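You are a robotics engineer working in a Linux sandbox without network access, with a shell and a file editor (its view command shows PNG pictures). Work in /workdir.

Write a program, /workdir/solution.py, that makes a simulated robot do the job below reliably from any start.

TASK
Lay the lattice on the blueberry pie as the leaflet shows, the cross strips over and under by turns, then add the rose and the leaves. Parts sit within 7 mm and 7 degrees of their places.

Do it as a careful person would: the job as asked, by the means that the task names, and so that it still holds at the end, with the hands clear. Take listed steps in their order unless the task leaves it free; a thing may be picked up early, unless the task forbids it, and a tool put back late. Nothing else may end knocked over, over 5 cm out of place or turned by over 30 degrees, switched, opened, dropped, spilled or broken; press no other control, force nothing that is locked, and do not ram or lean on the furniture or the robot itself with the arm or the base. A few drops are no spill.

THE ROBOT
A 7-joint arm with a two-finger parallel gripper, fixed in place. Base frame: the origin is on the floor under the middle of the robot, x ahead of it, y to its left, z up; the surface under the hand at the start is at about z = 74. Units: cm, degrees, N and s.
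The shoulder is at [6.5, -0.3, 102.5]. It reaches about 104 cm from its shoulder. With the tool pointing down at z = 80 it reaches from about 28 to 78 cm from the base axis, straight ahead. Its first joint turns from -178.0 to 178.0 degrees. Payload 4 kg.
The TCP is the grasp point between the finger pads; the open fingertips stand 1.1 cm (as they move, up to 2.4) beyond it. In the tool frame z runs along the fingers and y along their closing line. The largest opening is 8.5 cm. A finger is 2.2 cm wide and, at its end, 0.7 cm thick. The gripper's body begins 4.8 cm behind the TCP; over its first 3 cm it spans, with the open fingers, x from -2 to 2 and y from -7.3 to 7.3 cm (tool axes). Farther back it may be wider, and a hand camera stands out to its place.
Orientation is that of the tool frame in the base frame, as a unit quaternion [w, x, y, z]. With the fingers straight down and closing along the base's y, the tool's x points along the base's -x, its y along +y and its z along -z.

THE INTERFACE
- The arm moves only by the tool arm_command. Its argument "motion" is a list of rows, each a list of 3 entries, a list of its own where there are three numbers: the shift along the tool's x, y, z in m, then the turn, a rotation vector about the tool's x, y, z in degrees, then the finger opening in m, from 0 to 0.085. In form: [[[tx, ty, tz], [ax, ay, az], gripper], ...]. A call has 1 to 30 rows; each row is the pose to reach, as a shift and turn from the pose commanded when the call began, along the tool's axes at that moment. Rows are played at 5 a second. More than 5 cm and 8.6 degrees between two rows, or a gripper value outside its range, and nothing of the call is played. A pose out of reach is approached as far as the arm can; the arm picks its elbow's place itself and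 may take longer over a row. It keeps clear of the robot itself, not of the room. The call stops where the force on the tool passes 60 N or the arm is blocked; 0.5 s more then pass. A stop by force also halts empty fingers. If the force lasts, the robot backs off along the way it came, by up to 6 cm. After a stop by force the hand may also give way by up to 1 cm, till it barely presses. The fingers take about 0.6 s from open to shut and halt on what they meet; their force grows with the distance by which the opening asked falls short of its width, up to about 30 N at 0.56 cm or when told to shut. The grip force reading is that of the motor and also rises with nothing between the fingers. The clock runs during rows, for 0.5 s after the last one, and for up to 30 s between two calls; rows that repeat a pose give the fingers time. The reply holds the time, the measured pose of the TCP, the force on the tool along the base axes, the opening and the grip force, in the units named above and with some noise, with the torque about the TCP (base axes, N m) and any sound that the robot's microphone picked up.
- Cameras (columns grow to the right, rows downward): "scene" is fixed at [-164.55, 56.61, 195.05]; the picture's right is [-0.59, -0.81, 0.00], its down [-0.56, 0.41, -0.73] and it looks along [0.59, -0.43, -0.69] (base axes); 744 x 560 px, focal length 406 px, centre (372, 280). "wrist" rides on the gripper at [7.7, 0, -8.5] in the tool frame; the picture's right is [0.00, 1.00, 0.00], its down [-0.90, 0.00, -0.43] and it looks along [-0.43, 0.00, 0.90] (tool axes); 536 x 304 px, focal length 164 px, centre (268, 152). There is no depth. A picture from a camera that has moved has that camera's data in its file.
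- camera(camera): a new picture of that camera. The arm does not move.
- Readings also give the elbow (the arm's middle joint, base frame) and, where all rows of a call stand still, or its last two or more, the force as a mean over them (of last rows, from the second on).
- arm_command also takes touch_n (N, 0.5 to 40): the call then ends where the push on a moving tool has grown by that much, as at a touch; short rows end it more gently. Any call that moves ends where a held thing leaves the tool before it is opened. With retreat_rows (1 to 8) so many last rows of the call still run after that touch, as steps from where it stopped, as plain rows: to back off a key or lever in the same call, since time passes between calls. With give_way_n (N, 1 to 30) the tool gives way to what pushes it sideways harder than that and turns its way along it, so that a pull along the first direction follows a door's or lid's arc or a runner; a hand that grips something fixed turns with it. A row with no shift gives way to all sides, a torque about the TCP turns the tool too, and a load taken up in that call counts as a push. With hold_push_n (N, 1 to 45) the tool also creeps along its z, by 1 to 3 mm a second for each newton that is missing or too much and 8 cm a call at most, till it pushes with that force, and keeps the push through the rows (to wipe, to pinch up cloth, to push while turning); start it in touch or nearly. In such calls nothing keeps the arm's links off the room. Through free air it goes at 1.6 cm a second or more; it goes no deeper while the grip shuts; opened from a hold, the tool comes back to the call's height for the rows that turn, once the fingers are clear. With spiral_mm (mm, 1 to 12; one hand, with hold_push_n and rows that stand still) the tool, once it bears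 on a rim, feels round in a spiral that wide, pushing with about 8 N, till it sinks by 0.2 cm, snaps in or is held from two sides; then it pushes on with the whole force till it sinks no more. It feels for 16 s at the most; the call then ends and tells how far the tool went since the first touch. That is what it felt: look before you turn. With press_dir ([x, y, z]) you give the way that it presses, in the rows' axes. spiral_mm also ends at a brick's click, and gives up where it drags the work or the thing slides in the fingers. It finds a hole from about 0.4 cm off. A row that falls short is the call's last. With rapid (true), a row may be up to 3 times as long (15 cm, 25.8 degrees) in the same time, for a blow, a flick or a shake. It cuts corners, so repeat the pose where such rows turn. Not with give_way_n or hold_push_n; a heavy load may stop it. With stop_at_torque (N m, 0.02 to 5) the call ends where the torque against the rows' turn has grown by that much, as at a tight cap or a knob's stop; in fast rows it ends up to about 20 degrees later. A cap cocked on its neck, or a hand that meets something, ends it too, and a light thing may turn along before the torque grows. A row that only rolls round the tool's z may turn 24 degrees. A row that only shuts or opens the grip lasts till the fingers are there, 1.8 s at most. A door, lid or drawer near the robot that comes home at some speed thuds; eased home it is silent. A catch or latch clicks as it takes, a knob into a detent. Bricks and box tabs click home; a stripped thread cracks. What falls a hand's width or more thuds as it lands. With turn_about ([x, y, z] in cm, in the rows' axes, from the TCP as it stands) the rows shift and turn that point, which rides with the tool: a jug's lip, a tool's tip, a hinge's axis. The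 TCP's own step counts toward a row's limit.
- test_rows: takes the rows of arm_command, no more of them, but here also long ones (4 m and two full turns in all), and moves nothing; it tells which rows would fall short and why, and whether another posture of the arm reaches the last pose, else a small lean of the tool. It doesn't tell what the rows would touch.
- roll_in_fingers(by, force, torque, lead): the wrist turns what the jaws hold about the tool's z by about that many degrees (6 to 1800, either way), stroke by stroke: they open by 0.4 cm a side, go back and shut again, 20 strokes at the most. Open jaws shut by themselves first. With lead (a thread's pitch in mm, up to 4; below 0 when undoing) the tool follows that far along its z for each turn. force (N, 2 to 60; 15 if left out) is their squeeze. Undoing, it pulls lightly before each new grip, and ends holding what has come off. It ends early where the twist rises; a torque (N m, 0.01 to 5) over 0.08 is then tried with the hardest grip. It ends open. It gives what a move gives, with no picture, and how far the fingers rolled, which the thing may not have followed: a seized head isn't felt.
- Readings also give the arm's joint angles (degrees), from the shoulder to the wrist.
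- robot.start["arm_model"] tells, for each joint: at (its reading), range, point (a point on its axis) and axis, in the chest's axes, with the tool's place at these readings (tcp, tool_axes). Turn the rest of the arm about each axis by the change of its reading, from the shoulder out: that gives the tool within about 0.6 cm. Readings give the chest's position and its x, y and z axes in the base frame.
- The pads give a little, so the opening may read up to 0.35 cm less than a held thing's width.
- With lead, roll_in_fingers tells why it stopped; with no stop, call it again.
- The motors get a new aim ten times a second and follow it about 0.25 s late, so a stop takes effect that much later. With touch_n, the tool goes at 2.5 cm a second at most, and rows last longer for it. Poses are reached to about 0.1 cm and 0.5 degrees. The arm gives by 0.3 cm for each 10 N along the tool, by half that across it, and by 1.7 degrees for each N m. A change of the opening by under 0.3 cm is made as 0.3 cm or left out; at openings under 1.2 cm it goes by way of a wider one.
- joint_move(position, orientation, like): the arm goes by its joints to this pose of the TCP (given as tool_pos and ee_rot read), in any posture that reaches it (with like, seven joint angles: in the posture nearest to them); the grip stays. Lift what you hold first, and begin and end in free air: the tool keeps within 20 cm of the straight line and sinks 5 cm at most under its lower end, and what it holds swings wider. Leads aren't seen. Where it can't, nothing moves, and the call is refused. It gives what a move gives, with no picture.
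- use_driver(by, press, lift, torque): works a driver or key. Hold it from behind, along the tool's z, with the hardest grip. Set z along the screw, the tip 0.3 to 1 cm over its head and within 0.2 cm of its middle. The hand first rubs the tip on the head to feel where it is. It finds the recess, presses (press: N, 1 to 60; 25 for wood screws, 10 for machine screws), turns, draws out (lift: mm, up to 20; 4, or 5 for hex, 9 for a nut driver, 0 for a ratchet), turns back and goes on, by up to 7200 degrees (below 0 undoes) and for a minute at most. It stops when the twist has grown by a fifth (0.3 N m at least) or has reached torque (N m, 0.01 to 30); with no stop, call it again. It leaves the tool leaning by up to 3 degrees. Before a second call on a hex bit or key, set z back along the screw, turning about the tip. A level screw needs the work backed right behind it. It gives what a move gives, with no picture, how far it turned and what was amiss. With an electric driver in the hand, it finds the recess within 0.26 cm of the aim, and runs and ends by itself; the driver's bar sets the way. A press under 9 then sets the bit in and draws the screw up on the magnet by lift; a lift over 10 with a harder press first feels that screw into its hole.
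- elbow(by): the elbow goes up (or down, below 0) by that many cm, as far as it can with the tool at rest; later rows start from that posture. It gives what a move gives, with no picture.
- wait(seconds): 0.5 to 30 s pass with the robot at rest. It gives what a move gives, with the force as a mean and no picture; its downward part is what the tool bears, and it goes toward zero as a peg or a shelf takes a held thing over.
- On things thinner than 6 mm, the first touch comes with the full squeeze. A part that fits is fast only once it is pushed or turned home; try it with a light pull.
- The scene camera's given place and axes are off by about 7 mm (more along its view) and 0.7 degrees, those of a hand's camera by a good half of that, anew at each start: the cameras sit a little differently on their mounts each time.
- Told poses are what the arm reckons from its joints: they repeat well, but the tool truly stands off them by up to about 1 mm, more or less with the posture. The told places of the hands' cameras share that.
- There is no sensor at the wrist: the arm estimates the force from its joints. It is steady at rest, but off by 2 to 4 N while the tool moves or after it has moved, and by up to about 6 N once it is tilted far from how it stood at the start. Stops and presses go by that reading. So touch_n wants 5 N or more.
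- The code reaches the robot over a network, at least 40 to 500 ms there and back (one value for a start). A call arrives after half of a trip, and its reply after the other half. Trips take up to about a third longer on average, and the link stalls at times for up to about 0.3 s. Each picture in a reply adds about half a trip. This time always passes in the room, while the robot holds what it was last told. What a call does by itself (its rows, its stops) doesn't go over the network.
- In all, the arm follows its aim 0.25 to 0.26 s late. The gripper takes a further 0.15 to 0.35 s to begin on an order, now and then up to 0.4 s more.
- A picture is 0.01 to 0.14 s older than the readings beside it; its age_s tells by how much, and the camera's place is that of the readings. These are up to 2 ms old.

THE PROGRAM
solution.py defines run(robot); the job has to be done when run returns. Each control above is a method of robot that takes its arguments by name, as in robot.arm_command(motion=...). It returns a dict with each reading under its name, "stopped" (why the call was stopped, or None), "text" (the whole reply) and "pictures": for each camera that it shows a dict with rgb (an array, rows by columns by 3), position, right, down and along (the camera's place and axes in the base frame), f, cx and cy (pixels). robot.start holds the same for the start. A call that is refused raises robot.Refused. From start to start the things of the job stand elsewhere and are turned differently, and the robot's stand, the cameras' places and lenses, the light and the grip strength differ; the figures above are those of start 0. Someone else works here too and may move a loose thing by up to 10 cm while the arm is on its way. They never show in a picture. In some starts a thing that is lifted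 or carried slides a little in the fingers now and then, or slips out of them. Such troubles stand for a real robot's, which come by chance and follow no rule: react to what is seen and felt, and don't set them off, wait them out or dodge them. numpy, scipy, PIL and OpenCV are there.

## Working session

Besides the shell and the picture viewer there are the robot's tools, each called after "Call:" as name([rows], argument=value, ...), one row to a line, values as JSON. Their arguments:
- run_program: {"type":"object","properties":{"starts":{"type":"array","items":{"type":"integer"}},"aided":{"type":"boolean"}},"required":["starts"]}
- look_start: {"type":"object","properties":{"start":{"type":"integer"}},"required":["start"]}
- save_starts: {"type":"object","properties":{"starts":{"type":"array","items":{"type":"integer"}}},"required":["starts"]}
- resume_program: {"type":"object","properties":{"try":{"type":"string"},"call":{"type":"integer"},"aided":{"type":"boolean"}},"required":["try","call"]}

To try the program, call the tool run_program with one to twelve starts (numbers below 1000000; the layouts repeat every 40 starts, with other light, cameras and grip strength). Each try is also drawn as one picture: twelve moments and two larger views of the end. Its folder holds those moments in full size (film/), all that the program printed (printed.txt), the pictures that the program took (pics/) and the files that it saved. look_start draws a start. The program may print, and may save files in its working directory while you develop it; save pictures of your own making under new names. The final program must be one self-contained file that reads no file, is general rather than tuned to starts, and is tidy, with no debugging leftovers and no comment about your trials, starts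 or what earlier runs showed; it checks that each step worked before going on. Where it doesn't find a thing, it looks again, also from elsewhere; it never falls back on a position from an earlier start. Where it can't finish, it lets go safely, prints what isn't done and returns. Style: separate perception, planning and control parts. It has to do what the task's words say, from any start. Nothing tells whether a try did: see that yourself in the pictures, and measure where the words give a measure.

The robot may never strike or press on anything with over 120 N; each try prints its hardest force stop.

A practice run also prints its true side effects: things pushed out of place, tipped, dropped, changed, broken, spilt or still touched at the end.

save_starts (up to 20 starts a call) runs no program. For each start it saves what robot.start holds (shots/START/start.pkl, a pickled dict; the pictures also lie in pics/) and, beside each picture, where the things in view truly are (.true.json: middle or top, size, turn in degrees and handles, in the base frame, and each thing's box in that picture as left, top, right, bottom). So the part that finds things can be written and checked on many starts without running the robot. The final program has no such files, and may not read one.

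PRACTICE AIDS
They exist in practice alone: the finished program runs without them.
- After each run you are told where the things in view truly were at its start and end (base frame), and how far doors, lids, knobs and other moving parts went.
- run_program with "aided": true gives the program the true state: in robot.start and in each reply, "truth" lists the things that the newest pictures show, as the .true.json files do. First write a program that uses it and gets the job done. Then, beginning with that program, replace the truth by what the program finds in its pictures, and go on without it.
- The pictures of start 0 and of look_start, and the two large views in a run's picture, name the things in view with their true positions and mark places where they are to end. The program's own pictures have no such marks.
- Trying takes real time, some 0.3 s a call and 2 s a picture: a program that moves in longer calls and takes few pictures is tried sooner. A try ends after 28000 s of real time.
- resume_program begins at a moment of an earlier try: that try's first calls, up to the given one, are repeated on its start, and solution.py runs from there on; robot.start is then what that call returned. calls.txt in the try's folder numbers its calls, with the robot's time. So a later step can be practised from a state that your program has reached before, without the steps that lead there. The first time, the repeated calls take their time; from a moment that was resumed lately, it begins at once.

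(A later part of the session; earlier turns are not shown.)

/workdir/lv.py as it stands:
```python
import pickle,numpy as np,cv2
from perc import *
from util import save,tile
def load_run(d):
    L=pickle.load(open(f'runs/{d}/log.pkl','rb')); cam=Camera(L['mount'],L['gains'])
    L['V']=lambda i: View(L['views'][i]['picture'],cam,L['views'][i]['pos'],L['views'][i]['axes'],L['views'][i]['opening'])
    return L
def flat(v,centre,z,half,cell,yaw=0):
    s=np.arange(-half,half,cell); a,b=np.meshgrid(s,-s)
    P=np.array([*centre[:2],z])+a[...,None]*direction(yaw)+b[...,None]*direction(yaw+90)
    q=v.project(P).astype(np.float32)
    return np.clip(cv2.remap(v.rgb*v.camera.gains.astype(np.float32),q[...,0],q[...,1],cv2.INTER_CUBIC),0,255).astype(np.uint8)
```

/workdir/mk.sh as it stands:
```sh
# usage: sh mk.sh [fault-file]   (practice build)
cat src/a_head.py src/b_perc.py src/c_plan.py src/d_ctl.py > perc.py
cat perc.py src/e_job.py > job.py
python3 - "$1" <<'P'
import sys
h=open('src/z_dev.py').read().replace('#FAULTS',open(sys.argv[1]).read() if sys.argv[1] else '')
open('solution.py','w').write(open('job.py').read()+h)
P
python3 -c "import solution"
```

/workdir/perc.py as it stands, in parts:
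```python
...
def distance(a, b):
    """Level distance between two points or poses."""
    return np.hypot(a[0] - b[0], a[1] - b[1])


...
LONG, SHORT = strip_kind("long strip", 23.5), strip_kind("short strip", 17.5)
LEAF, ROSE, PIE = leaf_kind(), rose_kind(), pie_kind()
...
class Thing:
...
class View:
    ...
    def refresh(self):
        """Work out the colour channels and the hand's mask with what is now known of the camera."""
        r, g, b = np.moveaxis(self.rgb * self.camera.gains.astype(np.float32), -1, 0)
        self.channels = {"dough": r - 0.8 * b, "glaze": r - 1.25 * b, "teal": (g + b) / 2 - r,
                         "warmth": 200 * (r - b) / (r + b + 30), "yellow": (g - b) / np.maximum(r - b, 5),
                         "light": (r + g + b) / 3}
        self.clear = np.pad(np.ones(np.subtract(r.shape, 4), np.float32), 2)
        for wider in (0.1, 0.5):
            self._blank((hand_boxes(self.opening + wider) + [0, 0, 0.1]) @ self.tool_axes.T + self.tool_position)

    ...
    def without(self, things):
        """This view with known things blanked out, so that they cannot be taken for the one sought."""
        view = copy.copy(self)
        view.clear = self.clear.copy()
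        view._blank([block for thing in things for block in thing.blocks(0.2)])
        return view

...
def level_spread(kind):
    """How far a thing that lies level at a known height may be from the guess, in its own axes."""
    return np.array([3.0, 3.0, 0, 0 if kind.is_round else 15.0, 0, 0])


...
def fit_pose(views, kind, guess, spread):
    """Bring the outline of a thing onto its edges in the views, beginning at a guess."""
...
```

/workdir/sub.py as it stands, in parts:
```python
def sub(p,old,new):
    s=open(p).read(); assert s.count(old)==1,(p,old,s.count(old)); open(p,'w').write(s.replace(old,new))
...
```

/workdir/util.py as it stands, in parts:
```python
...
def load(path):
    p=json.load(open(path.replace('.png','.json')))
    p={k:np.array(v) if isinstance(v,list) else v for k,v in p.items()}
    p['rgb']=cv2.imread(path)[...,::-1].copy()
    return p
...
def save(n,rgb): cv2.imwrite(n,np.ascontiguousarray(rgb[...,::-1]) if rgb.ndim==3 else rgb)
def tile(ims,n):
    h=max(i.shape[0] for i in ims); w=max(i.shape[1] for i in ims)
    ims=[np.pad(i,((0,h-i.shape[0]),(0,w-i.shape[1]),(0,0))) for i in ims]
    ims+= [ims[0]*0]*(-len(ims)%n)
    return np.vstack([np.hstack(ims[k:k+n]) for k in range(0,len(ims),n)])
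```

```bash
cd /workdir; python3 - <<'E'
from util import *
S=[9027,30045,500016,10,500012,106,105,700028,30067]
ims=[load(f'shots/{s}/pics/000_wrist.png')['rgb'] for s in S]
save('t_over.png',tile([i[:220] for i in ims],3))
for s,i in zip(S,ims):
    print(s,[np.histogram(i[...,c],[200,220,230,240,245,250,253,255,256])[0].tolist() for c in (0,2)])
i=load('runs/039_start39/pics/003_wrist.png')['rgb']
print(i[165:170,250:262,0]); print(i[165:170,250:262,2]); print(i[110,120:170].T)
E
```

```text
9027 [[6523, 4453, 5517, 2953, 2275, 1522, 2336, 8025], [8814, 5736, 5221, 1897, 2032, 1349, 2800, 7821]]
30045 [[14708, 6545, 3179, 1448, 1439, 1052, 2636, 8679], [13949, 6276, 9046, 3435, 2750, 1450, 1687, 4915]]
500016 [[13305, 4201, 1540, 890, 993, 965, 1212, 3774], [16453, 7404, 13552, 3243, 1822, 934, 626, 2166]]
10 [[19460, 9206, 5210, 2527, 3216, 2336, 4211, 11843], [14901, 9475, 13158, 6606, 5216, 2849, 3676, 7676]]
500012 [[11425, 4569, 4894, 652, 407, 329, 1001, 4835], [20312, 6840, 2345, 640, 329, 155, 70, 184]]
106 [[4959, 1868, 1613, 673, 1015, 968, 776, 3244], [11387, 4913, 2100, 768, 700, 573, 632, 2446]]
105 [[8271, 967, 1280, 1631, 1768, 503, 84, 24], [7563, 4121, 1620, 407, 237, 115, 77, 223]]
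700028 [[11236, 3355, 3905, 25, 0, 0, 0, 0], [21304, 9027, 8287, 798, 146, 2, 0, 0]]
30067 [[6647, 4591, 1644, 84, 10, 12, 21, 31], [11983, 7500, 3721, 782, 587, 433, 358, 687]]
[[255 255 255 255 255 255 255 255 254 255 255 255]
 [255 255 255 255 255 255 255 255 255 255 255 255]
 [255 255 255 255 255 255 255 255 255 255 255 254]
 [255 254 255 255 255 253 253 255 255 254 255 254]
 [255 254 254 255 255 254 255 255 255 255 255 254]]
[[255 255 255 255 255 255 255 255 255 255 255 255]
 [255 255 255 255 255 255 255 255 255 255 255 255]
 [255 254 255 255 255 255 255 255 255 254 255 254]
 [255 254 255 255 255 254 253 255 255 254 255 255]
 [255 255 254 255 255 255 255 255 255 255 255 255]]
[[253 255 255 251 184  75  76  84  87  91  96  99 101  97 112 255 255 255
  255 255 255 255 255 255 255 253 104  71  84  86  91  96 101 105 107  96
  130 255 255 255 255 255 255 255 255 255 235 115  76  89]
 [254 255 255 244 174  66  69  77  80  85  89  93  95  90 106 255 255 255
  255 255 255 255 255 255 255 244  93  63  77  80  86  90  95  98  99  87
  123 255 255 255 255 255 255 254 255 255 226 104  67  82]
 [254 253 247 225 155  52  61  72  76  81  86  89  89  80  88 242 243 250
  254 255 255 255 255 250 245 226  80  55  72  77  82  87  91  94  94  76
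  105 241 245 252 254 255 255 255 253 253 213  91  58  77]]
```

View /workdir/t_over.png

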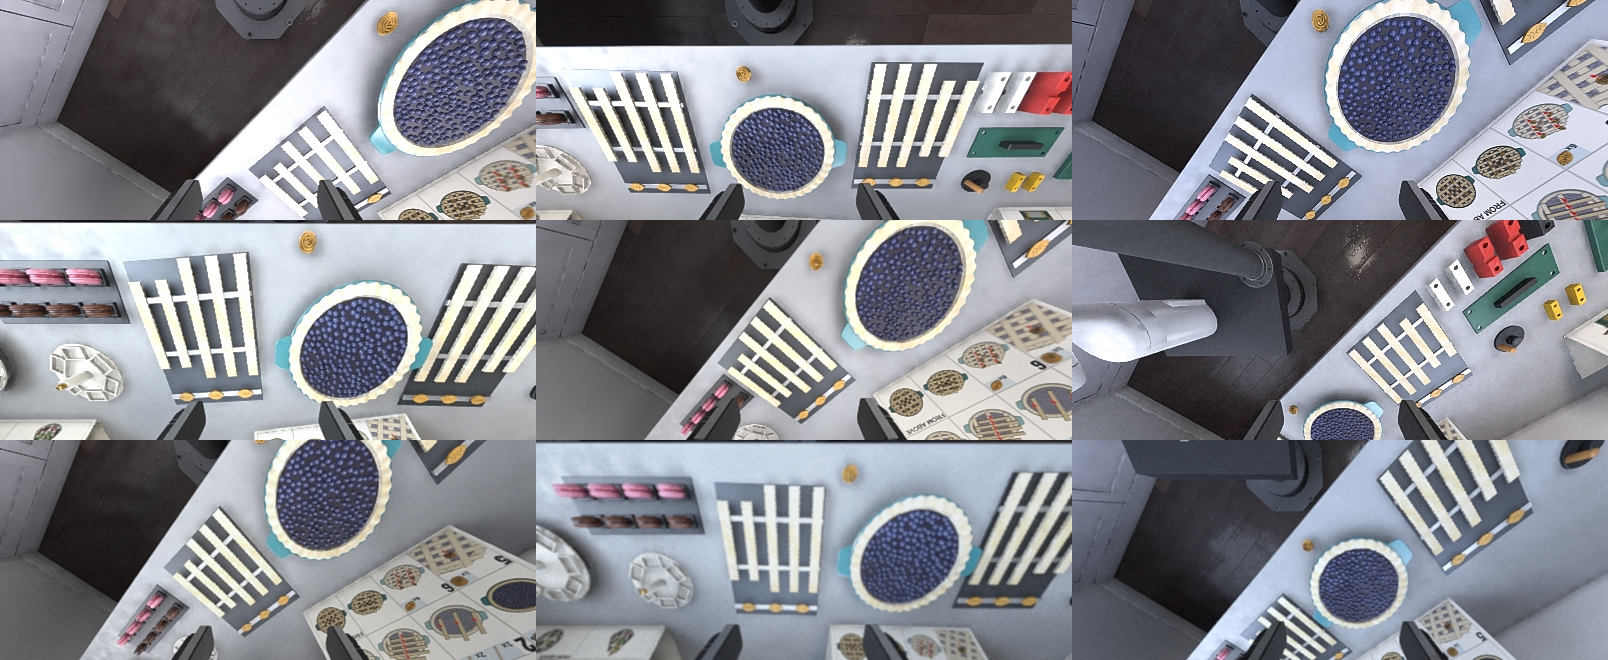

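```bash
cd /workdir; cat sub.py; python3 - <<'E'
from sub import *
sub(B,'''        self.channels = {"dough": r - 0.8 * b, "glaze": r - 1.25 * b, "teal": (g + b) / 2 - r,
                         "warmth": 200 * (r - b) / (r + b + 30), "yellow": (g - b) / np.maximum(r - b, 5),
                         "light": (r + g + b) / 3}
''','''        red = self.rgb[..., 0].copy()
        glare = np.clip((red - max(cv2.medianBlur(red, 5).max(), 225) + 14) / 8, 0, 1)
        self.channels = {"glaze": r - 1.25 * b, "teal": (g + b) / 2 - r, "light": (r + g + b) / 3, "glare": glare}
        b = b - glare * np.maximum(b - 0.8 * r, 0)  # overexposed dough is white; give it back its tint
        self.channels.update(dough=r - 0.8 * b, warmth=200 * (r - b) / (r + b + 30),
                             yellow=(g - b) / np.maximum(r - b, 5))
''')
E
sh mk.sh; cat show.sh
```

```text
def sub(p,old,new):
    s=open(p).read(); assert s.count(old)==1,(p,old,s.count(old)); open(p,'w').write(s.replace(old,new))
def between(p,a,b,new):
    s=open(p).read(); i=s.index(a); j=s.index(b,i); open(p,'w').write(s[:i]+new+s[j:])
A,B,C,D,E,Z=['src/%s.py'%n for n in 'a_head b_perc c_plan d_ctl e_job z_dev'.split()]
awk '/^==/{if(b~/FAULT|LOST|SLID|STOP/)printf "%s",b; b=""} {b=b $0 "\n"} END{printf "%s",b}' runs/$1/log.txt | grep -v 'spot #' | grep -v '^   EXAMINE' | grep -v '^   make_room' | grep -v 'same |' | grep -v '^   locate' | sed -E 's/ 0\.00\]/]/; s/^   //; s/stopped in row.*commanded pos//; s/twist.*stretch [0-9.]+ //' | cut -c1-125
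```

Call:
run_program(starts=[39,33,9027,30045,500016,700028], aided=true)

```text
start 39: the program ran to its end; ended at 257 s after 160 calls; force stops 0; side effects: none; picture: runs/044_start39/film.png
truly, at the start (base frame, cm): short frozen strip middle [43.5, -29.0, 75.2], turned -3.0 degrees; long frozen strip middle [44.1, -19.0, 75.2], turned -3.0 degrees; short frozen strip middle [43.8, -24.0, 75.2], turned -3.0 degrees; short frozen strip middle [41.1, 51.7, 75.2], turned -3.0 degrees; long frozen strip middle [44.4, -14.0, 75.2], turned -3.0 degrees; long frozen strip middle [44.7, -9.0, 75.2], turned -3.0 degrees; long frozen strip middle [40.5, 41.7, 75.2], turned -3.0 degrees; short frozen strip middle [40.8, 46.7, 75.2], turned -3.0 degrees; long frozen strip middle [40.3, 36.7, 75.2], turned -3.0 degrees; long frozen strip middle [40.0, 31.7, 75.2], turned -3.0 degrees; pastry leaf middle [57.7, 48.3, 75.2], turned -93.0 degrees; pastry leaf middle [57.3, 40.9, 75.2], turned -93.0 degrees; pastry leaf middle [57.0, 33.5, 75.2], turned -93.0 degrees; pastry leaf middle [61.3, -12.6, 75.2], turned -93.0 degrees; pastry leaf middle [60.8, -20.0, 75.2], turned -93.0 degrees; pastry leaf middle [60.4, -27.4, 75.2], turned -93.0 degrees
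truly, at the end (base frame, cm): short frozen strip middle [46.5, 2.7, 79.0], turned 0.0 degrees; long frozen strip middle [44.1, -19.0, 75.2], turned -3.0 degrees; short frozen strip middle [43.8, -24.0, 75.2], turned -3.0 degrees; short frozen strip middle [41.1, 51.7, 75.2], turned -3.0 degrees; long frozen strip middle [44.4, -14.0, 75.2], turned -3.0 degrees; long frozen strip middle [46.6, 11.5, 79.0], turned 0.0 degrees; long frozen strip middle [40.5, 41.7, 75.2], turned -3.0 degrees; short frozen strip middle [40.8, 46.7, 75.2], turned -3.0 degrees; long frozen strip middle [40.2, 36.6, 75.2], turned -3.0 degrees; long frozen strip middle [40.0, 31.7, 75.2], turned -3.0 degrees; pastry leaf middle [57.7, 48.3, 75.2], turned -93.0 degrees; pastry leaf middle [57.3, 40.9, 75.2], turned -93.0 degrees; pastry leaf middle [57.0, 33.5, 75.2], turned -93.0 degrees; pastry rose middle [28.7, 0.2, 74.7], turned 107.0 degrees; freezer rack middle [44.3, 41.5, 74.5], turned -93.0 degrees; blueberry pie middle [46.5, 11.5, 76.4], turned -90.0 degrees
Not done: bottom strip at (8.8, 0.0), cross strip at (0.0, 0.0), cross strip at (0.0, -4.4), cross strip at (0.0, 4.4), cross strip at (0.0, -8.8), cross strip at (0.0, 8.8), top strip at (-4.4, 0.0),
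search@12 exam@13 exam@16 exam@22 exam@26 exam@29 exam@32 exam@36 exam@39 exam@42 exam@46 exam@52 search@59 exam@60 exam@63 stop lost@66 exam@68 | cpu 50 pics 72

start 33: the program ran to its end; ended at 413 s after 273 calls; force stops 0; side effects: none; picture: runs/044_start33/film.png
truly, at the start (base frame, cm): short frozen strip middle [39.7, -28.0, 75.2], turned 0.0 degrees; long frozen strip middle [39.8, -18.0, 75.2], turned 0.0 degrees; short frozen strip middle [39.8, -23.0, 75.2], turned 0.0 degrees; short frozen strip middle [38.7, 51.1, 75.2], turned -1.0 degrees; long frozen strip middle [39.8, -13.0, 75.2], turned 0.0 degrees; long frozen strip middle [39.9, -8.0, 75.2], turned 0.0 degrees; long frozen strip middle [38.5, 41.1, 75.2], turned -1.0 degrees; short frozen strip middle [38.6, 46.1, 75.2], turned -1.0 degrees; long frozen strip middle [38.5, 36.1, 75.2], turned -1.0 degrees; long frozen strip middle [38.4, 31.1, 75.2], turned -1.0 degrees; pastry leaf middle [55.4, 48.3, 75.2], turned -91.0 degrees; pastry leaf middle [55.3, 40.9, 75.2], turned -91.0 degrees; pastry leaf middle [55.2, 33.5, 75.2], turned -91.0 degrees; pastry leaf middle [56.6, -10.8, 75.2], turned -90.0 degrees; pastry leaf middle [56.6, -18.2, 75.2], turned -90.0 degrees; pastry leaf middle [56.5, -25.6, 75.2], turned -90.0 degrees
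truly, at the end (base frame, cm): short frozen strip middle [50.4, 11.6, 79.5], turned 90.0 degrees; long frozen strip middle [41.5, 7.1, 80.0], turned 0.0 degrees; short frozen strip middle [41.5, 2.7, 79.0], turned 0.0 degrees; short frozen strip middle [32.8, 11.5, 79.5], turned 90.0 degrees; long frozen strip middle [46.0, 11.5, 79.5], turned 90.0 degrees; long frozen strip middle [41.5, 11.4, 79.0], turned 0.0 degrees; long frozen strip middle [41.5, 15.9, 80.0], turned 0.0 degrees; short frozen strip middle [41.6, 20.3, 79.0], turned 0.0 degrees; long frozen strip middle [37.1, 11.5, 79.5], turned 90.0 degrees; long frozen strip middle [41.6, 11.5, 79.5], turned 90.0 degrees; pastry leaf middle [41.5, 7.2, 80.5], turned -89.0 degrees; pastry leaf middle [41.5, 16.0, 80.5], turned -91.0 degrees; pastry leaf middle [48.1, 7.0, 80.5], turned 145.0 degrees; pastry leaf middle [34.9, 15.8, 80.5], turned -35.0 degrees; pastry leaf middle [34.9, 7.0, 80.5], turned 33.0 degrees; pastry leaf middle [48.1, 15.9, 80.5], turned 33.0 degrees
The lattice, the rose and the leaves are in place.
exam@23 search@26 exam@27 | cpu 26 pics 85

start 9027: the program ran to its end; ended at 351 s after 259 calls; force stops 0; side effects: none; picture: runs/044_start9027/film.png
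truly, at the start (base frame, cm): short frozen strip middle [69.1, 8.0, 75.2], turned 43.0 degrees; long frozen strip middle [62.3, 15.3, 75.2], turned 43.0 degrees; short frozen strip middle [65.7, 11.6, 75.2], turned 43.0 degrees; short frozen strip middle [10.9, 64.5, 75.2], turned 44.0 degrees; long frozen strip middle [59.0, 19.0, 75.2], turned 43.0 degrees; long frozen strip middle [55.6, 22.6, 75.2], turned 43.0 degrees; long frozen strip middle [17.9, 57.4, 75.2], turned 44.0 degrees; short frozen strip middle [14.4, 60.9, 75.2], turned 44.0 degrees; long frozen strip middle [21.4, 53.8, 75.2], turned 44.0 degrees; long frozen strip middle [24.9, 50.2, 75.2], turned 44.0 degrees; pastry leaf middle [24.7, 74.4, 75.2], turned -46.0 degrees; pastry leaf middle [29.9, 69.1, 75.2], turned -46.0 degrees; pastry leaf middle [35.1, 63.8, 75.2], turned -46.0 degrees; pastry leaf middle [69.7, 32.1, 75.2], turned -47.0 degrees; pastry rose middle [31.8, 24.1, 74.7], turned 18.0 degrees; pink macaron middle [67.7, -7.4, 76.5], turned -45.0 degrees
truly, at the end (base frame, cm): short frozen strip middle [48.6, 43.8, 79.5], turned 135.0 degrees; long frozen strip middle [45.6, 34.3, 80.0], turned 45.0 degrees; short frozen strip middle [48.6, 31.3, 79.0], turned 45.0 degrees; short frozen strip middle [36.3, 31.2, 79.5], turned 135.0 degrees; long frozen strip middle [45.6, 40.6, 79.5], turned 135.0 degrees; long frozen strip middle [42.4, 37.6, 79.0], turned 45.0 degrees; long frozen strip middle [39.3, 40.6, 80.0], turned 45.0 degrees; short frozen strip middle [36.2, 43.8, 79.0], turned 45.0 degrees; long frozen strip middle [39.3, 34.4, 79.5], turned 135.0 degrees; long frozen strip middle [42.5, 37.5, 79.5], turned 135.0 degrees; pastry leaf middle [39.4, 40.7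, 80.5], turned -46.0 degrees; pastry leaf middle [44.0, 45.3, 80.5], turned -103.0 degrees; pastry leaf middle [34.6, 36.0, 80.5], turned -167.0 degrees; pastry leaf middle [41.0, 29.8, 80.5], turned 79.0 degrees; pastry leaf middle [50.2, 39.1, 80.5], turned 12.0 degrees; pastry leaf middle [45.5, 34.4, 80.5], turned -45.0 degrees
The lattice, the rose and the leaves are in place.
 | cpu 18 pics 78

start 30045: the program ran to its end; ended at 404 s after 257 calls; force stops 0; side effects: none; picture: runs/044_start30045/film.png
truly, at the start (base frame, cm): short frozen strip middle [45.6, -30.9, 75.2], turned -2.0 degrees; long frozen strip middle [45.9, -20.9, 75.2], turned -2.0 degrees; short frozen strip middle [45.8, -25.9, 75.2], turned -2.0 degrees; short frozen strip middle [44.9, 52.7, 75.2], turned -1.0 degrees; long frozen strip middle [46.1, -15.9, 75.2], turned -2.0 degrees; long frozen strip middle [46.2, -10.9, 75.2], turned -2.0 degrees; long frozen strip middle [44.8, 42.7, 75.2], turned -1.0 degrees; short frozen strip middle [44.8, 47.7, 75.2], turned -1.0 degrees; long frozen strip middle [44.7, 37.7, 75.2], turned -1.0 degrees; long frozen strip middle [44.7, 32.7, 75.2], turned -1.0 degrees; pastry leaf middle [61.6, 50.0, 75.2], turned -91.0 degrees; pastry leaf middle [61.6, 42.6, 75.2], turned -91.0 degrees; pastry leaf middle [61.5, 35.2, 75.2], turned -91.0 degrees; pastry leaf middle [62.9, -13.9, 75.2], turned -92.0 degrees; pastry leaf middle [62.7, -21.3, 75.2], turned -92.0 degrees; pastry leaf middle [62.5, -28.7, 75.2], turned -92.0 degrees
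truly, at the end (base frame, cm): short frozen strip middle [42.7, 11.5, 79.5], turned 90.0 degrees; long frozen strip middle [51.5, 7.1, 80.0], turned 0.0 degrees; short frozen strip middle [51.6, 2.6, 79.0], turned 0.0 degrees; short frozen strip middle [60.3, 11.5, 79.5], turned 90.0 degrees; long frozen strip middle [47.1, 11.5, 79.5], turned 90.0 degrees; long frozen strip middle [51.5, 11.5, 79.5], turned 90.0 degrees; long frozen strip middle [51.6, 15.8, 80.0], turned 0.0 degrees; short frozen strip middle [51.5, 20.3, 79.0], turned 0.0 degrees; long frozen strip middle [55.9, 11.6, 79.5], turned 90.0 degrees; long frozen strip middle [51.6, 11.5, 79.0], turned 0.0 degrees; pastry leaf middle [51.4, 7.1, 80.5], turned -90.0 degrees; pastry leaf middle [51.5, 16.0, 80.5], turned -90.0 degrees; pastry leaf middle [58.1, 7.1, 80.5], turned 147.0 degrees; pastry leaf middle [44.9, 15.8, 80.5], turned -35.0 degrees; pastry leaf middle [45.0, 7.1, 80.5], turned 34.0 degrees; pastry leaf middle [58.1, 15.9, 80.5], turned 33.0 degrees
The lattice, the rose and the leaves are in place.
 | cpu 18 pics 78

start 500016: the program ran to its end; ended at 361 s after 258 calls; force stops 0; side effects: none; picture: runs/044_start500016/film.png
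truly, at the start (base frame, cm): short frozen strip middle [60.8, 4.1, 75.2], turned 50.0 degrees; long frozen strip middle [53.2, 10.6, 75.2], turned 50.0 degrees; short frozen strip middle [57.0, 7.3, 75.2], turned 50.0 degrees; short frozen strip middle [2.1, 62.6, 75.2], turned 44.0 degrees; long frozen strip middle [49.4, 13.8, 75.2], turned 50.0 degrees; long frozen strip middle [45.6, 17.1, 75.2], turned 50.0 degrees; long frozen strip middle [9.0, 55.4, 75.2], turned 44.0 degrees; short frozen strip middle [5.6, 59.0, 75.2], turned 44.0 degrees; long frozen strip middle [12.5, 51.8, 75.2], turned 44.0 degrees; long frozen strip middle [16.0, 48.2, 75.2], turned 44.0 degrees; pastry leaf middle [16.0, 72.4, 75.2], turned -46.0 degrees; pastry leaf middle [21.1, 67.1, 75.2], turned -46.0 degrees; pastry leaf middle [26.3, 61.8, 75.2], turned -46.0 degrees; pastry leaf middle [58.5, 28.2, 75.2], turned -40.0 degrees; pastry leaf middle [64.1, 23.4, 75.2], turned -40.0 degrees; pastry leaf middle [69.7, 18.6, 75.2], turned -40.0 degrees
truly, at the end (base frame, cm): short frozen strip middle [29.2, 31.4, 79.5], turned 135.0 degrees; long frozen strip middle [38.5, 34.4, 80.0], turned 45.0 degrees; short frozen strip middle [41.7, 31.3, 79.0], turned 45.0 degrees; short frozen strip middle [41.6, 43.8, 79.5], turned 135.0 degrees; long frozen strip middle [32.4, 34.4, 79.5], turned 135.0 degrees; long frozen strip middle [35.5, 37.6, 79.5], turned 135.0 degrees; long frozen strip middle [32.3, 40.6, 80.0], turned 45.0 degrees; short frozen strip middle [29.2, 43.7, 79.0], turned 45.0 degrees; long frozen strip middle [38.4, 40.6, 79.5], turned 135.0 degrees; long frozen strip middle [35.3, 37.5, 79.0], turned 45.0 degrees; pastry leaf middle [38.4, 34.4, 80.5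], turned -46.0 degrees; pastry leaf middle [32.2, 40.7, 80.5], turned -46.0 degrees; pastry leaf middle [36.9, 45.4, 80.5], turned -102.0 degrees; pastry leaf middle [27.6, 35.9, 80.5], turned 10.0 degrees; pastry leaf middle [33.9, 29.8, 80.5], turned 80.0 degrees; pastry leaf middle [43.2, 39.1, 80.5], turned 14.0 degrees
The lattice, the rose and the leaves are in place.
 | cpu 18 pics 78

start 700028: the program ran to its end; ended at 384 s after 274 calls; force stops 0; side effects: none; picture: runs/044_start700028/film.png
truly, at the start (base frame, cm): short frozen strip middle [43.0, -29.2, 75.2], turned -2.0 degrees; long frozen strip middle [43.3, -19.2, 75.2], turned -2.0 degrees; short frozen strip middle [43.2, -24.2, 75.2], turned -2.0 degrees; short frozen strip middle [41.2, 51.7, 75.2], turned 0.0 degrees; long frozen strip middle [43.5, -14.2, 75.2], turned -2.0 degrees; long frozen strip middle [43.6, -9.2, 75.2], turned -2.0 degrees; long frozen strip middle [41.2, 41.7, 75.2], turned 0.0 degrees; short frozen strip middle [41.2, 46.7, 75.2], turned 0.0 degrees; long frozen strip middle [41.2, 36.7, 75.2], turned 0.0 degrees; long frozen strip middle [41.2, 31.7, 75.2], turned 0.0 degrees; pastry leaf middle [58.0, 49.1, 75.2], turned -90.0 degrees; pastry leaf middle [58.0, 41.7, 75.2], turned -90.0 degrees; pastry leaf middle [58.0, 34.3, 75.2], turned -90.0 degrees; pastry leaf middle [60.3, -12.3, 75.2], turned -92.0 degrees; pastry leaf middle [60.1, -19.7, 75.2], turned -92.0 degrees; pastry leaf middle [59.9, -27.1, 75.2], turned -92.0 degrees
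truly, at the end (base frame, cm): short frozen strip middle [55.3, 11.5, 79.5], turned 90.0 degrees; long frozen strip middle [46.5, 7.0, 80.0], turned 0.0 degrees; short frozen strip middle [46.5, 2.7, 79.0], turned 0.0 degrees; short frozen strip middle [37.8, 11.5, 79.5], turned 90.0 degrees; long frozen strip middle [50.9, 11.4, 79.5], turned 90.0 degrees; long frozen strip middle [46.5, 11.4, 79.5], turned 90.0 degrees; long frozen strip middle [46.6, 15.9, 80.0], turned 0.0 degrees; short frozen strip middle [46.6, 20.3, 79.0], turned 0.0 degrees; long frozen strip middle [42.1, 11.5, 79.5], turned 90.0 degrees; long frozen strip middle [46.5, 11.5, 79.0], turned 0.0 degrees; pastry leaf middle [46.6, 7.1, 80.5], turned -91.0 degrees; pastry leaf middle [46.6, 15.8, 80.5], turned -90.0 degrees; pastry leaf middle [53.1, 7.0, 80.5], turned 146.0 degrees; pastry leaf middle [40.0, 15.9, 80.5], turned -33.0 degrees; pastry leaf middle [60.1, -19.6, 75.2], turned -92.0 degrees; pastry leaf middle [53.1, 15.9, 80.5], turned 33.0 degrees
Not done: leaf at (-4.4, 6.6)
pie@69 pie@71 pie@73 pie@75 search@77 exam@78 | cpu 19 pics 86
```

```bash
cd /workdir; cut -c1-190 runs/044_start39/log.txt | head -120
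```

```text
   spot #1 z75.5 [('sh', 42, 47, 177), ('sh', 44, -25, 177), ('sh', 42, 52, 177), ('lo', 41, 42, 177), ('sh', 44, 32, 177), ('sh', 44, 37, 177), ('lo', 45, -10, 177), ('sh', 48, -15, 177), (
   spot #1 z75.5 [('le', 58, 48, 90), ('le', 57, 41, 90), ('le', 57, 33, 75), ('le', 61, -12, 90), ('ro', 29, 1, 0), ('le', 61, -20, 90), ('le', 60, -27, 90)]
mount [-0.25 0.18 0.79 0.05 0.08 -0.49] pie [46.56 11.50 78.80 89.88 0.00 0.00] stock shshshloshshloshlolelelelerolele views 7
== bottom strip long strip 0.0 0 call 12 t 27.8
   locate #7 [44.67 -9.03 75.50 176.40 0.00 0.00] sup 0.93/190 true -0.03 -0.03 0.00 0.6 t0
   grasp tilt -0 twist 10 stretch 40.1 depth 0.80 open 3.8 pinch 2.11
   hand #8 same | exp true -0.01 -0.06 -0.07 -0.4 t0 f0.6
   hand #9 same | exp true 0.01 0.03 -0.00 0.3 t0 f1.2
   locate #10 [46.60 11.53 79.30 179.68 0.00 0.00] sup 1.00/150 true 0.00 0.03 0.00 0.3 t0
   DONE true -0.04 0.00 0.00 0.1 t0
== bottom strip short strip -8.8 0 call 26 t 60.4
   locate #11 [47.40 -14.23 75.50 176.43 0.00 0.00] sup 0.00/146 true 2.98 9.98 0.00 0.6 t0
   SEARCH [47.37 -14.18 75.50 176.34 0.00 0.00]
   spot #12 z75.5 [('sh', 35, 37, 177), ('sh', 35, 32, 0), ('sh', 51, -1, 177), ('sh', 54, 1, 57), ('sh', 40, 61, 93), ('sh', 47, -14, 174), ('sh', 34, 28, 177), ('sh', 34, -17, 165), ('sh',
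   spot #12 z79.6 [('sh', 38, 11, 3), ('sh', 54, 2, 57), ('sh', 37, 20, 21), ('sh', 37, 3, 162), ('sh', 50, 0, 168), ('sh', 35, 17, 39), ('sh', 38, 0, 3), ('sh', 35, 6, 141), ('sh', 38, 23, 
   EXAMINE [47.46 -14.00 75.50 174.00 0.00 0.00]
   examine #13,14,15 [47.36 -14.21 75.50 176.33 -0.03 -3.75] sup 0.00/310 true 2.93 9.98 0.65 0.7 t0
   EXAMINE [51.06 -1.40 75.50 177.00 0.00 0.00]
   examine #16,17,18 [49.42 -3.48 78.39 212.79 0.55 26.71] sup 0.35/227 true 15.87 11.46 -8.83 -35.8 t0
   examine #19,20,21 [49.89 -2.88 78.59 212.22 -1.08 45.12] sup 0.25/210 true 16.35 7.90 -12.76 -35.2 t0
   EXAMINE [34.26 -17.30 75.50 165.00 0.00 0.00]
   examine #22,23,24 [39.64 -23.53 75.19 97.73 0.56 -7.81] sup 0.00/158 true -1.03 -4.06 -0.25 79.3 t0
   spot #25 z75.5 [('sh', 43, -29, 177), ('sh', 47, -14, 174), ('sh', 29, -36, 69), ('sh', 47, -40, 48), ('sh', 32, 1, 111), ('sh', 35, -18, 168), ('sh', 34, -31, 27), ('sh', 29, -19, 57), (
   spot #25 z79.6 [('sh', 38, 6, 33), ('sh', 34, 8, 90), ('sh', 38, 3, 177), ('sh', 45, 21, 165)]
   EXAMINE [47.16 -14.00 75.50 174.00 0.00 0.00]
   examine #26,27,28 [47.40 -14.23 75.48 176.37 -0.12 -3.39] sup 0.00/308 true 2.98 9.96 0.60 0.6 t0
   EXAMINE [34.86 -17.60 75.50 168.00 0.00 0.00]
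   examine #29,30,31 [34.59 -16.86 74.26 165.79 -10.14 -13.65] sup 0.14/132 true -10.30 3.80 4.12 11.2 t0
   EXAMINE [38.76 -4.10 75.50 150.00 0.00 0.00]
   examine #32,33,34 [32.51 1.31 67.90 146.09 20.48 12.33] sup 0.31/290 true -24.67 14.13 -4.21 30.9 t0
   spot #35 z75.5 [('sh', 27, -28, 90), ('sh', 44, -29, 174), ('sh', 40, -14, 177), ('sh', 32, 9, 135), ('sh', 31, -25, 87), ('sh', 5, 4, 156), ('sh', 43, -36, 93), ('sh', 27, -10, 78), ('sh
   spot #35 z79.6 [('sh', 35, 9, 123), ('sh', 39, 11, 171), ('sh', 34, 15, 6), ('sh', 32, 9, 93), ('sh', 35, 18, 57), ('sh', 34, 5, 60), ('sh', 52, 1, 30)]
   EXAMINE [39.66 -13.70 75.50 177.00 0.00 0.00]
   examine #36,37,38 [40.46 -13.81 75.50 176.39 0.08 -4.73] sup 0.00/321 true -3.98 9.92 0.82 0.6 t0
   EXAMINE [50.46 -6.80 75.50 3.00 0.00 0.00]
   examine #39,40,41 [46.71 -6.62 74.62 -3.47 -0.07 31.56] sup 0.00/179 true -1.85 -14.47 9.92 0.5 t0
   EXAMINE [35.16 -5.60 75.50 0.00 0.00 0.00]
   examine #42,43,44 [43.49 -6.26 74.12 -3.46 -0.49 0.91] sup 0.00/276 true 1.39 -17.66 1.65 0.5 t0
   spot #45 z75.5 [('sh', 44, -29, 177), ('sh', 34, -2, 150), ('sh', 47, -14, 174), ('sh', 2, -2, 162), ('sh', 32, -32, 33), ('sh', 13, 1, 51), ('sh', 35, -18, 168), ('sh', 29, -8, 129), ('s
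   spot #45 z79.6 []
   EXAMINE [33.36 -8.90 75.50 33.00 0.00 0.00]
   examine #46,47,48 [25.97 -10.97 75.69 96.47 8.75 -51.00] sup 0.53/94 true -14.75 -8.31 -14.17 80.5 t0
   examine #49,50,51 [25.70 -11.61 73.94 89.93 0.22 0.03] sup 0.00/340 true -12.37 -18.12 1.52 87.1 t0
   EXAMINE [43.56 -29.00 75.50 177.00 0.00 0.00]
   examine #52,53,54 [43.48 -29.00 75.48 176.28 0.04 -5.63] sup 0.97/312 true -0.02 -0.01 0.02 0.7 t0
   grasp tilt -0 twist 34 stretch 47.7 depth 0.80 open 3.8 pinch 2.11
   hand #55 same | exp true -0.02 -0.09 0.04 -0.3 t0 f0.3
   hand #56 same | exp true -0.03 -0.09 0.01 0.0 t0 f0.7
   locate #57 [46.48 2.75 79.30 179.61 0.00 0.00] sup 0.97/78 true -0.02 0.05 0.00 0.4 t0
   DONE true 0.04 0.00 0.00 0.1 t0
== bottom strip short strip 8.8 0 call 126 t 210.1
   locate #58 [43.04 31.58 75.50 177.04 0.00 0.00] sup 0.00/146 true 3.01 -14.98 0.00 -0.0 t0
   SEARCH [43.14 31.60 75.50 177.09 0.00 0.00]
   spot #59 z75.5 [('sh', 35, 37, 177), ('sh', 43, 32, 177), ('sh', 40, 57, 87), ('sh', 43, 54, 15), ('sh', 47, -14, 177), ('sh', 24, -8, 3), ('sh', 32, 29, 171), ('sh', 5, 30, 72), ('sh', 5
   spot #59 z79.6 [('sh', 38, 11, 3), ('sh', 36, 18, 30), ('sh', 42, 3, 3), ('sh', 54, 3, 60), ('sh', 35, 21, 39), ('sh', 34, 15, 48), ('sh', 38, 0, 3), ('sh', 36, 5, 153), ('sh', 34, 9, 132
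   EXAMINE [42.96 31.60 75.50 177.00 0.00 0.00]
   examine #60,61,62 [43.08 31.56 75.47 177.05 -0.06 -4.35] sup 0.00/313 true 3.06 -14.96 -1.11 -0.1 t0
   EXAMINE [34.56 37.00 75.50 177.00 0.00 0.00]
   examine #63,64,65 [34.75 36.99 75.49 176.99 -0.52 -3.40] sup 0.86/119 true -5.53 -10.00 -0.53 0.0 t0
   grasp tilt 1 twist -56 stretch 46.6 depth 0.80 open 2.7 pinch 2.11
   STOP call 145 stopped in row 4: the force on the tool changed by as much as was asked; the commanded pos [33.48, 37.11, 77.4]
   hand #66 LOST | exp true -5.61 -10.02 -6.41 0.0 t0 f0.0
   locate #67 [34.81 36.91 75.49 176.67 -0.52 0.00] sup 0.79/70 true -5.41 -10.12 0.06 0.3 t0
   EXAMINE [34.81 36.91 75.49 176.67 -0.52 0.00]
   examine #68,69,70 [34.73 36.88 75.52 176.73 0.01 -3.92] sup 0.85/116 true -5.50 -10.13 -0.71 0.3 t0
   make_room #71 [40.75 46.75 75.50 177.06 0.00 0.00] sup 1.00/68 true -0.06 0.05 0.00 -0.1 t0
   make_room #71 [40.45 41.75 75.50 177.05 0.00 0.00] sup 0.92/79 true -0.05 0.04 0.00 -0.1 t0
   make_room #71 [43.39 36.42 75.50 176.65 0.00 0.00] sup 0.86/14 true 3.18 -10.11 0.00 0.3 t0
Stopped: the fingers cannot get at the short strip.
Not done: bottom strip at (8.8, 0.0), cross strip at (0.0, 0.0), cross strip at (0.0, -4.4), cross strip at (0.0, 4.4), cross strip at (0.0, -8.8), cross strip at (0.0, 8.8), top strip at (-
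```

```bash
cd /workdir; grep -n -B8 -A14 "EXAMINE" runs/044_start33/log.txt | cut -c1-170 | head -40; echo; head -5 runs/044_start700028/log.txt | cut -c1-250;  tail -28 runs/044_start700028/log.txt | cut -c1-170
```

```text
23-   locate #18 [41.60 20.26 79.30 179.96 0.00 0.00] sup 0.99/78 true -0.00 -0.04 0.00 0.0 t0
24-   DONE true -0.03 -0.04 0.00 0.1 t0
25-== cross strip long strip 0 0.0 call 55 t 97.2
26-   locate #19 [38.49 31.07 75.50 -0.73 0.00 0.00] sup 0.98/190 true -0.09 0.02 0.00 -0.3 t0
27-   grasp tilt -0 twist -44 stretch 45.3 depth 0.80 open 3.0 pinch 2.11
28-   hand #20 same | exp true 0.02 -0.02 0.04 -0.3 t0 f0.3
29-   hand #21 same | exp true -0.01 -0.04 -0.02 -0.1 t0 f0.8
30-   locate #22 [41.58 12.12 79.80 90.06 0.00 0.00] sup 1.00/84 true -0.62 -0.02 0.00 -0.1 t0
31:   EXAMINE [41.58 12.12 79.80 90.06 0.00 0.00]
32-   examine #23,24,25 [41.62 11.41 79.83 90.10 0.30 2.68] sup 0.00/159 true 0.09 0.02 -0.03 -0.1 t0
33-   SEARCH [41.56 11.46 79.80 89.95 0.00 0.00]
34-   spot #26 z75.5 [('lo', 41, 11, 90)]
35-   spot #26 z79.6 [('lo', 42, 11, 90)]
36:   EXAMINE [41.56 10.56 79.60 90.00 0.00 0.00]
37-   examine #27,28,29 [41.62 11.49 79.80 90.06 0.43 3.30] sup 1.00/187 true 0.01 0.02 0.00 -0.1 t0
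38-   DONE true 0.04 -0.04 0.00 0.1 t0
39-== cross strip long strip 0 -4.4 call 84 t 140.0
40-   locate #30 [39.88 -13.10 75.50 -0.47 0.00 0.00] sup 0.98/190 true -0.08 0.10 0.00 0.5 t0
41-   grasp tilt -0 twist 21 stretch 36.8 depth 0.80 open 3.8 pinch 2.11
42-   hand #31 same | exp true 0.05 -0.01 0.01 0.5 t0 f0.5
43-   hand #32 same | exp true 0.10 -0.09 0.04 0.2 t0 f0.6
44-   locate #33 [46.03 11.37 79.80 90.41 0.00 0.00] sup 1.00/93 true 0.13 0.03 0.00 -0.4 t0
45-   DONE true 0.04 -0.04 0.00 0.1 t0
46-== cross strip long strip 0 4.4 call 98 t 160.9
47-   locate #34 [38.55 36.06 75.50 -0.74 0.00 0.00] sup 0.97/190 true -0.05 0.04 0.00 -0.3 t0
48-   grasp tilt -0 twist -49 stretch 48.9 depth 0.80 open 3.8 pinch 2.11
49-   hand #35 same | exp true 0.08 -0.03 -0.05 -0.3 t0 f0.7
50-   hand #36 same | exp true -0.02 -0.04 0.02 -0.0 t0 f1.1

   spot #1 z75.5 [('lo', 41, 32, 0), ('lo', 41, 42, 0), ('sh', 41, 47, 0), ('lo', 41, 37, 0), ('sh', 41, 52, 0), ('sh', 43, -30, 0), ('lo', 43, -9, 177), ('sh', 43, -24, 177), ('lo', 43, -19, 177), ('lo', 43, -14, 177)]
   spot #1 z75.5 [('le', 58, 49, 90), ('le', 58, 41, 90), ('le', 58, 34, 90), ('ro', 60, -12, 0), ('le', 60, -20, 90), ('le', 60, -27, 105), ('ro', 30, -3, 0)]
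mount [0.11 0.04 0.45 0.15 -0.02 -0.00] pie [46.50 11.45 78.80 89.97 0.00 0.00] stock loloshloshshloshlololelelelelero views 7
== bottom strip long strip 0.0 0 call 12 t 25.9
   locate #7 [41.12 31.63 75.50 -0.06 0.00 0.00] sup 1.00/190 true 0.08 0.07 0.00 0.1 t0
   locate #63 [59.87 -27.07 75.50 88.70 0.00 0.00] sup 1.00/56 true -0.03 -0.04 0.00 -0.7 t0
   grasp tilt -0 twist -65 stretch 60.5 depth 0.80 open 4.0 pinch 2.31
   hand #64 same | exp true 0.01 -0.00 -0.00 0.3 t0 f0.2
   hand #65 same | exp true -0.05 -0.04 0.00 -0.6 t0 f0.7
   locate #66 [53.08 15.84 80.80 35.00 0.00 0.00] sup 1.00/56 true 0.05 0.04 0.00 -2.0 t0
   DONE true 0.03 0.04 0.00 -0.7 t0
== leaf leaf -4.4 6.6 call 222 t 306.0
   locate #67 [60.04 -19.67 75.50 89.00 0.00 0.00] sup 1.00/56 true -0.03 -0.06 0.00 -1.0 t0
   grasp tilt -0 twist -71 stretch 57.8 depth 0.80 open 4.0 pinch 2.31
   hand #68 same | exp true -0.06 -0.04 -0.02 -0.9 t0 f0.1
   PIE MOVED [46.51 11.46 78.80 90.04 0.00 0.00]
   PIE MOVED [46.49 11.44 78.80 90.10 0.00 0.00]
   PIE MOVED [46.51 11.41 78.80 90.10 0.00 0.00]
   PIE MOVED [46.52 11.44 78.80 90.07 0.00 0.00]
Leaving out a leaf: the pie does not stand still.
== leaf leaf 4.4 6.6 call 249 t 346.6
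   SEARCH [46.52 11.44 78.80 90.07 0.00 0.00]
   spot #77 z75.5 [('le', 60, -12, 90), ('le', 60, -20, 90), ('le', 57, 62, 105)]
   spot #77 z80.6 []
   EXAMINE [60.12 -12.16 75.50 90.00 0.00 0.00]
   examine #78,79 [60.22 -12.24 75.54 88.05 5.90 -2.84] sup 1.00/112 true -0.05 -0.08 -0.05 -0.0 t0
   grasp tilt -6 twist -79 stretch 55.3 depth 0.80 open 4.0 pinch 2.31
   hand #80 same | exp true -0.06 -0.04 -0.05 -0.0 t0 f0.7
   hand #81 same | exp true -0.07 -0.04 0.01 0.8 t6 f0.9
   locate #82 [39.94 15.89 80.80 146.32 0.00 0.00] sup 1.00/56 true -0.04 -0.04 0.00 0.7 t0
   DONE true -0.03 -0.11 0.00 0.6 t0
review []
Not done: leaf at (-4.4, 6.6)
```

```bash
cd /workdir; python3 - <<'E'
from lv import *
ims=[]
for d,ix in (('044_start39',(1,7,9,10,11,57)),('044_start33',(21,22)),('044_start700028',(69,))):
    L=load_run(d); print(L['gains'])
    for i in ix:
        v=L['V'](i); ims.append(v.rgb.astype(np.uint8))
save('t1.png',tile(ims,3))
E
```

```text
[0.7294239  0.7536232  0.76820385]
[0.75497514 0.75403225 0.7414216 ]
[0.80792695 0.7581652  0.69885004]
```

View /workdir/t1.png

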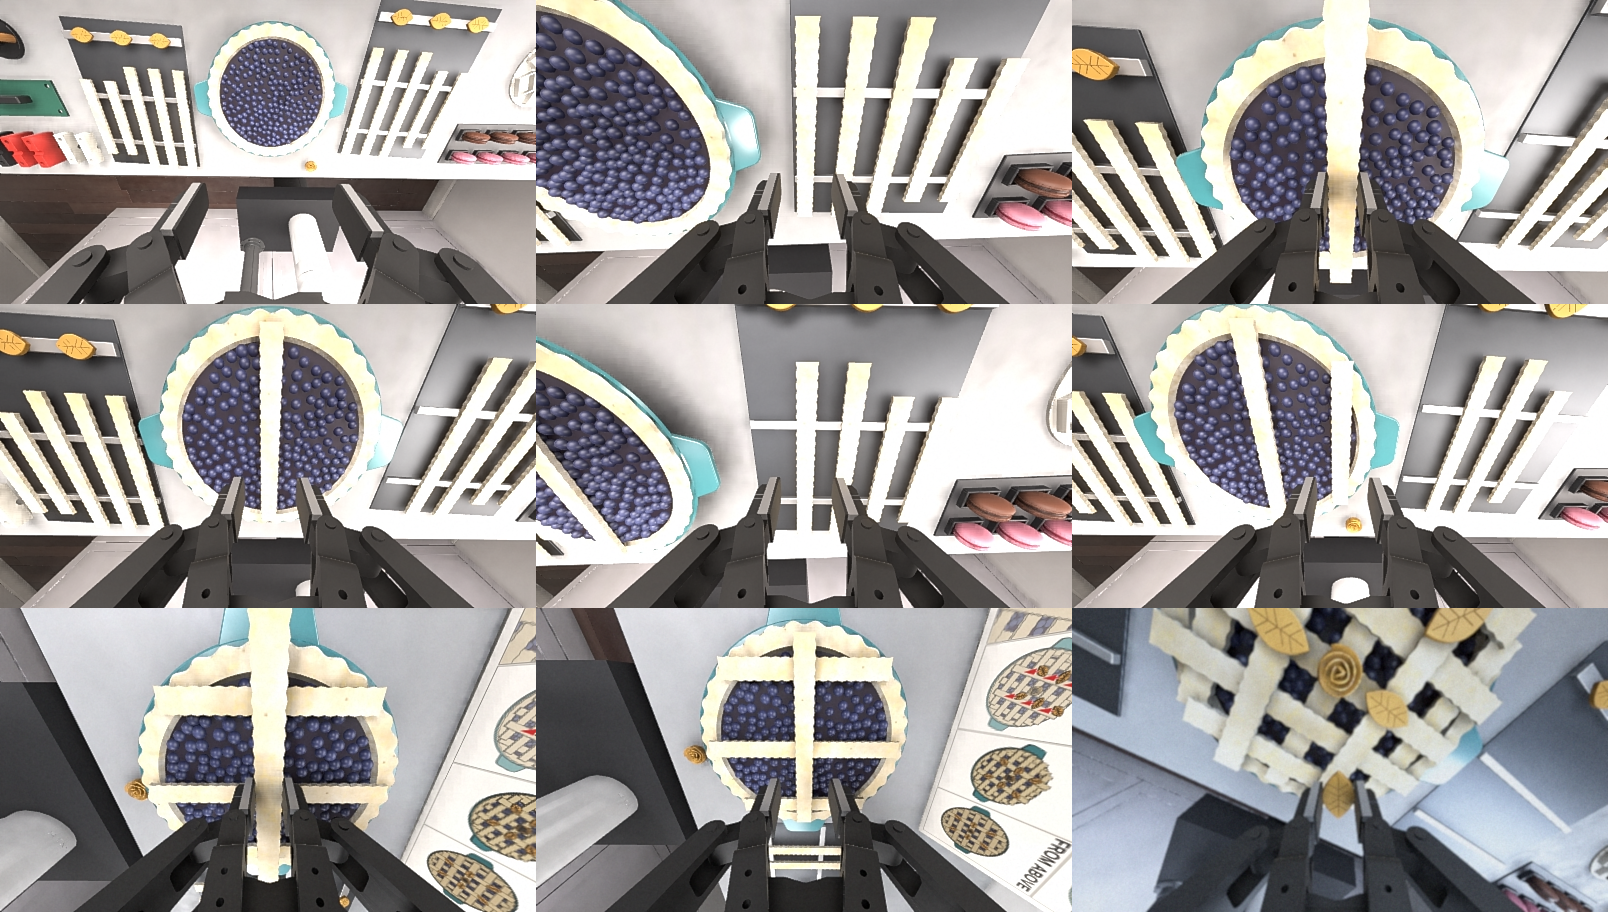

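```bash
cd /workdir; ls runs/*/log.pkl | wc -l; du -sh runs; df -h . | tail -1; nproc; cat > piechk.py <<'E'
# replay the pie check on all logged in-hand views over the pie
import sys,glob,pickle,numpy as np
from multiprocessing import Pool
from lv import *
KINDS={k.name:k for k in (LONG,SHORT,LEAF,ROSE,PIE)}
def one(d):
    L=load_run(d); out=[]
    for name,ix,kind,pose,guesses,others in L['events']:
        if name not in('hand','locate'): continue
        pie=others[0][1]
        if distance(guesses[0],pie)>13: continue
        tp=[t for t in L['views'][ix[0]]['truth'] or [] if t['name']=='blueberry pie']
        if not tp or distance(tp[0]['centre'],pie)>.2: continue
        v=L['V'](ix[0]); laid=[Thing(KINDS[k],p) for k,p in others[1:] if distance(p,pie)<13]
        f=fit_pose([v.without(laid+[Thing(KINDS[kind],guesses[0])])],PIE,pie,level_spread(PIE))
        out.append((f.support,f.in_sight,distance(f.pose,pie),abs(f.pose[3]-pie[3]),d,ix[0]))
    return out
if __name__=='__main__':
    ds=[p.split('/')[1] for a in sys.argv[1:] for p in sorted(glob.glob(f'runs/{a}*/log.pkl'))]
    R=sum(Pool().map(one,ds),[]); a=np.array([r[:4] for r in R])
    print(len(ds),len(R),np.percentile(a,[0,.2,1,5,50,95,99,99.8,100],axis=0).round(2).T)
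    for r in sorted(R)[:12]+sorted(R,key=lambda r:-r[2])[:5]+sorted(R,key=lambda r:-r[3])[:5]: print('%.2f %d %.2f %.2f %s %d'%r)
E
python3 piechk.py 044 038 037
```

```text
114
4.6G	runs
/dev/vda        252G  6.6G   75G   9% /
2
21 379 [[5.700e-01 5.800e-01 6.100e-01 7.000e-01 9.700e-01 1.000e+00 1.000e+00
  1.000e+00 1.000e+00]
 [4.500e+01 4.727e+01 5.056e+01 8.090e+01 1.310e+02 2.540e+02 2.850e+02
  2.870e+02 2.870e+02]
 [0.000e+00 0.000e+00 0.000e+00 1.000e-02 4.000e-02 1.000e-01 1.100e-01
  1.400e-01 1.400e-01]
 [0.000e+00 0.000e+00 0.000e+00 1.000e-02 6.000e-02 2.000e-01 2.600e-01
  3.800e-01 3.900e-01]]
0.57 80 0.03 0.08 044_start700028 54
0.58 84 0.05 0.04 038_start12008 54
0.60 52 0.10 0.03 044_start30045 53
0.60 117 0.01 0.05 038_start12023 49
0.61 49 0.04 0.08 044_start700028 53
0.62 146 0.03 0.08 038_start12023 46
0.63 180 0.04 0.19 038_start12023 17
0.64 84 0.02 0.00 044_start30045 54
0.65 83 0.07 0.17 038_start12023 54
0.65 185 0.05 0.27 044_start30045 17
0.66 122 0.06 0.14 044_start700028 49
0.66 154 0.03 0.21 044_start700028 46
0.98 113 0.14 0.07 038_start12008 33
0.96 117 0.14 0.02 037_start9126 78
0.94 79 0.13 0.09 038_start12068 37
0.88 89 0.12 0.06 044_start500016 37
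1.00 111 0.11 0.01 038_start12087 61
0.71 177 0.05 0.39 038_start12013 17
0.82 123 0.04 0.38 038_start12013 45
0.65 185 0.05 0.27 044_start30045 17
0.98 199 0.08 0.26 038_start12008 13
0.80 127 0.02 0.26 044_start9027 45
```

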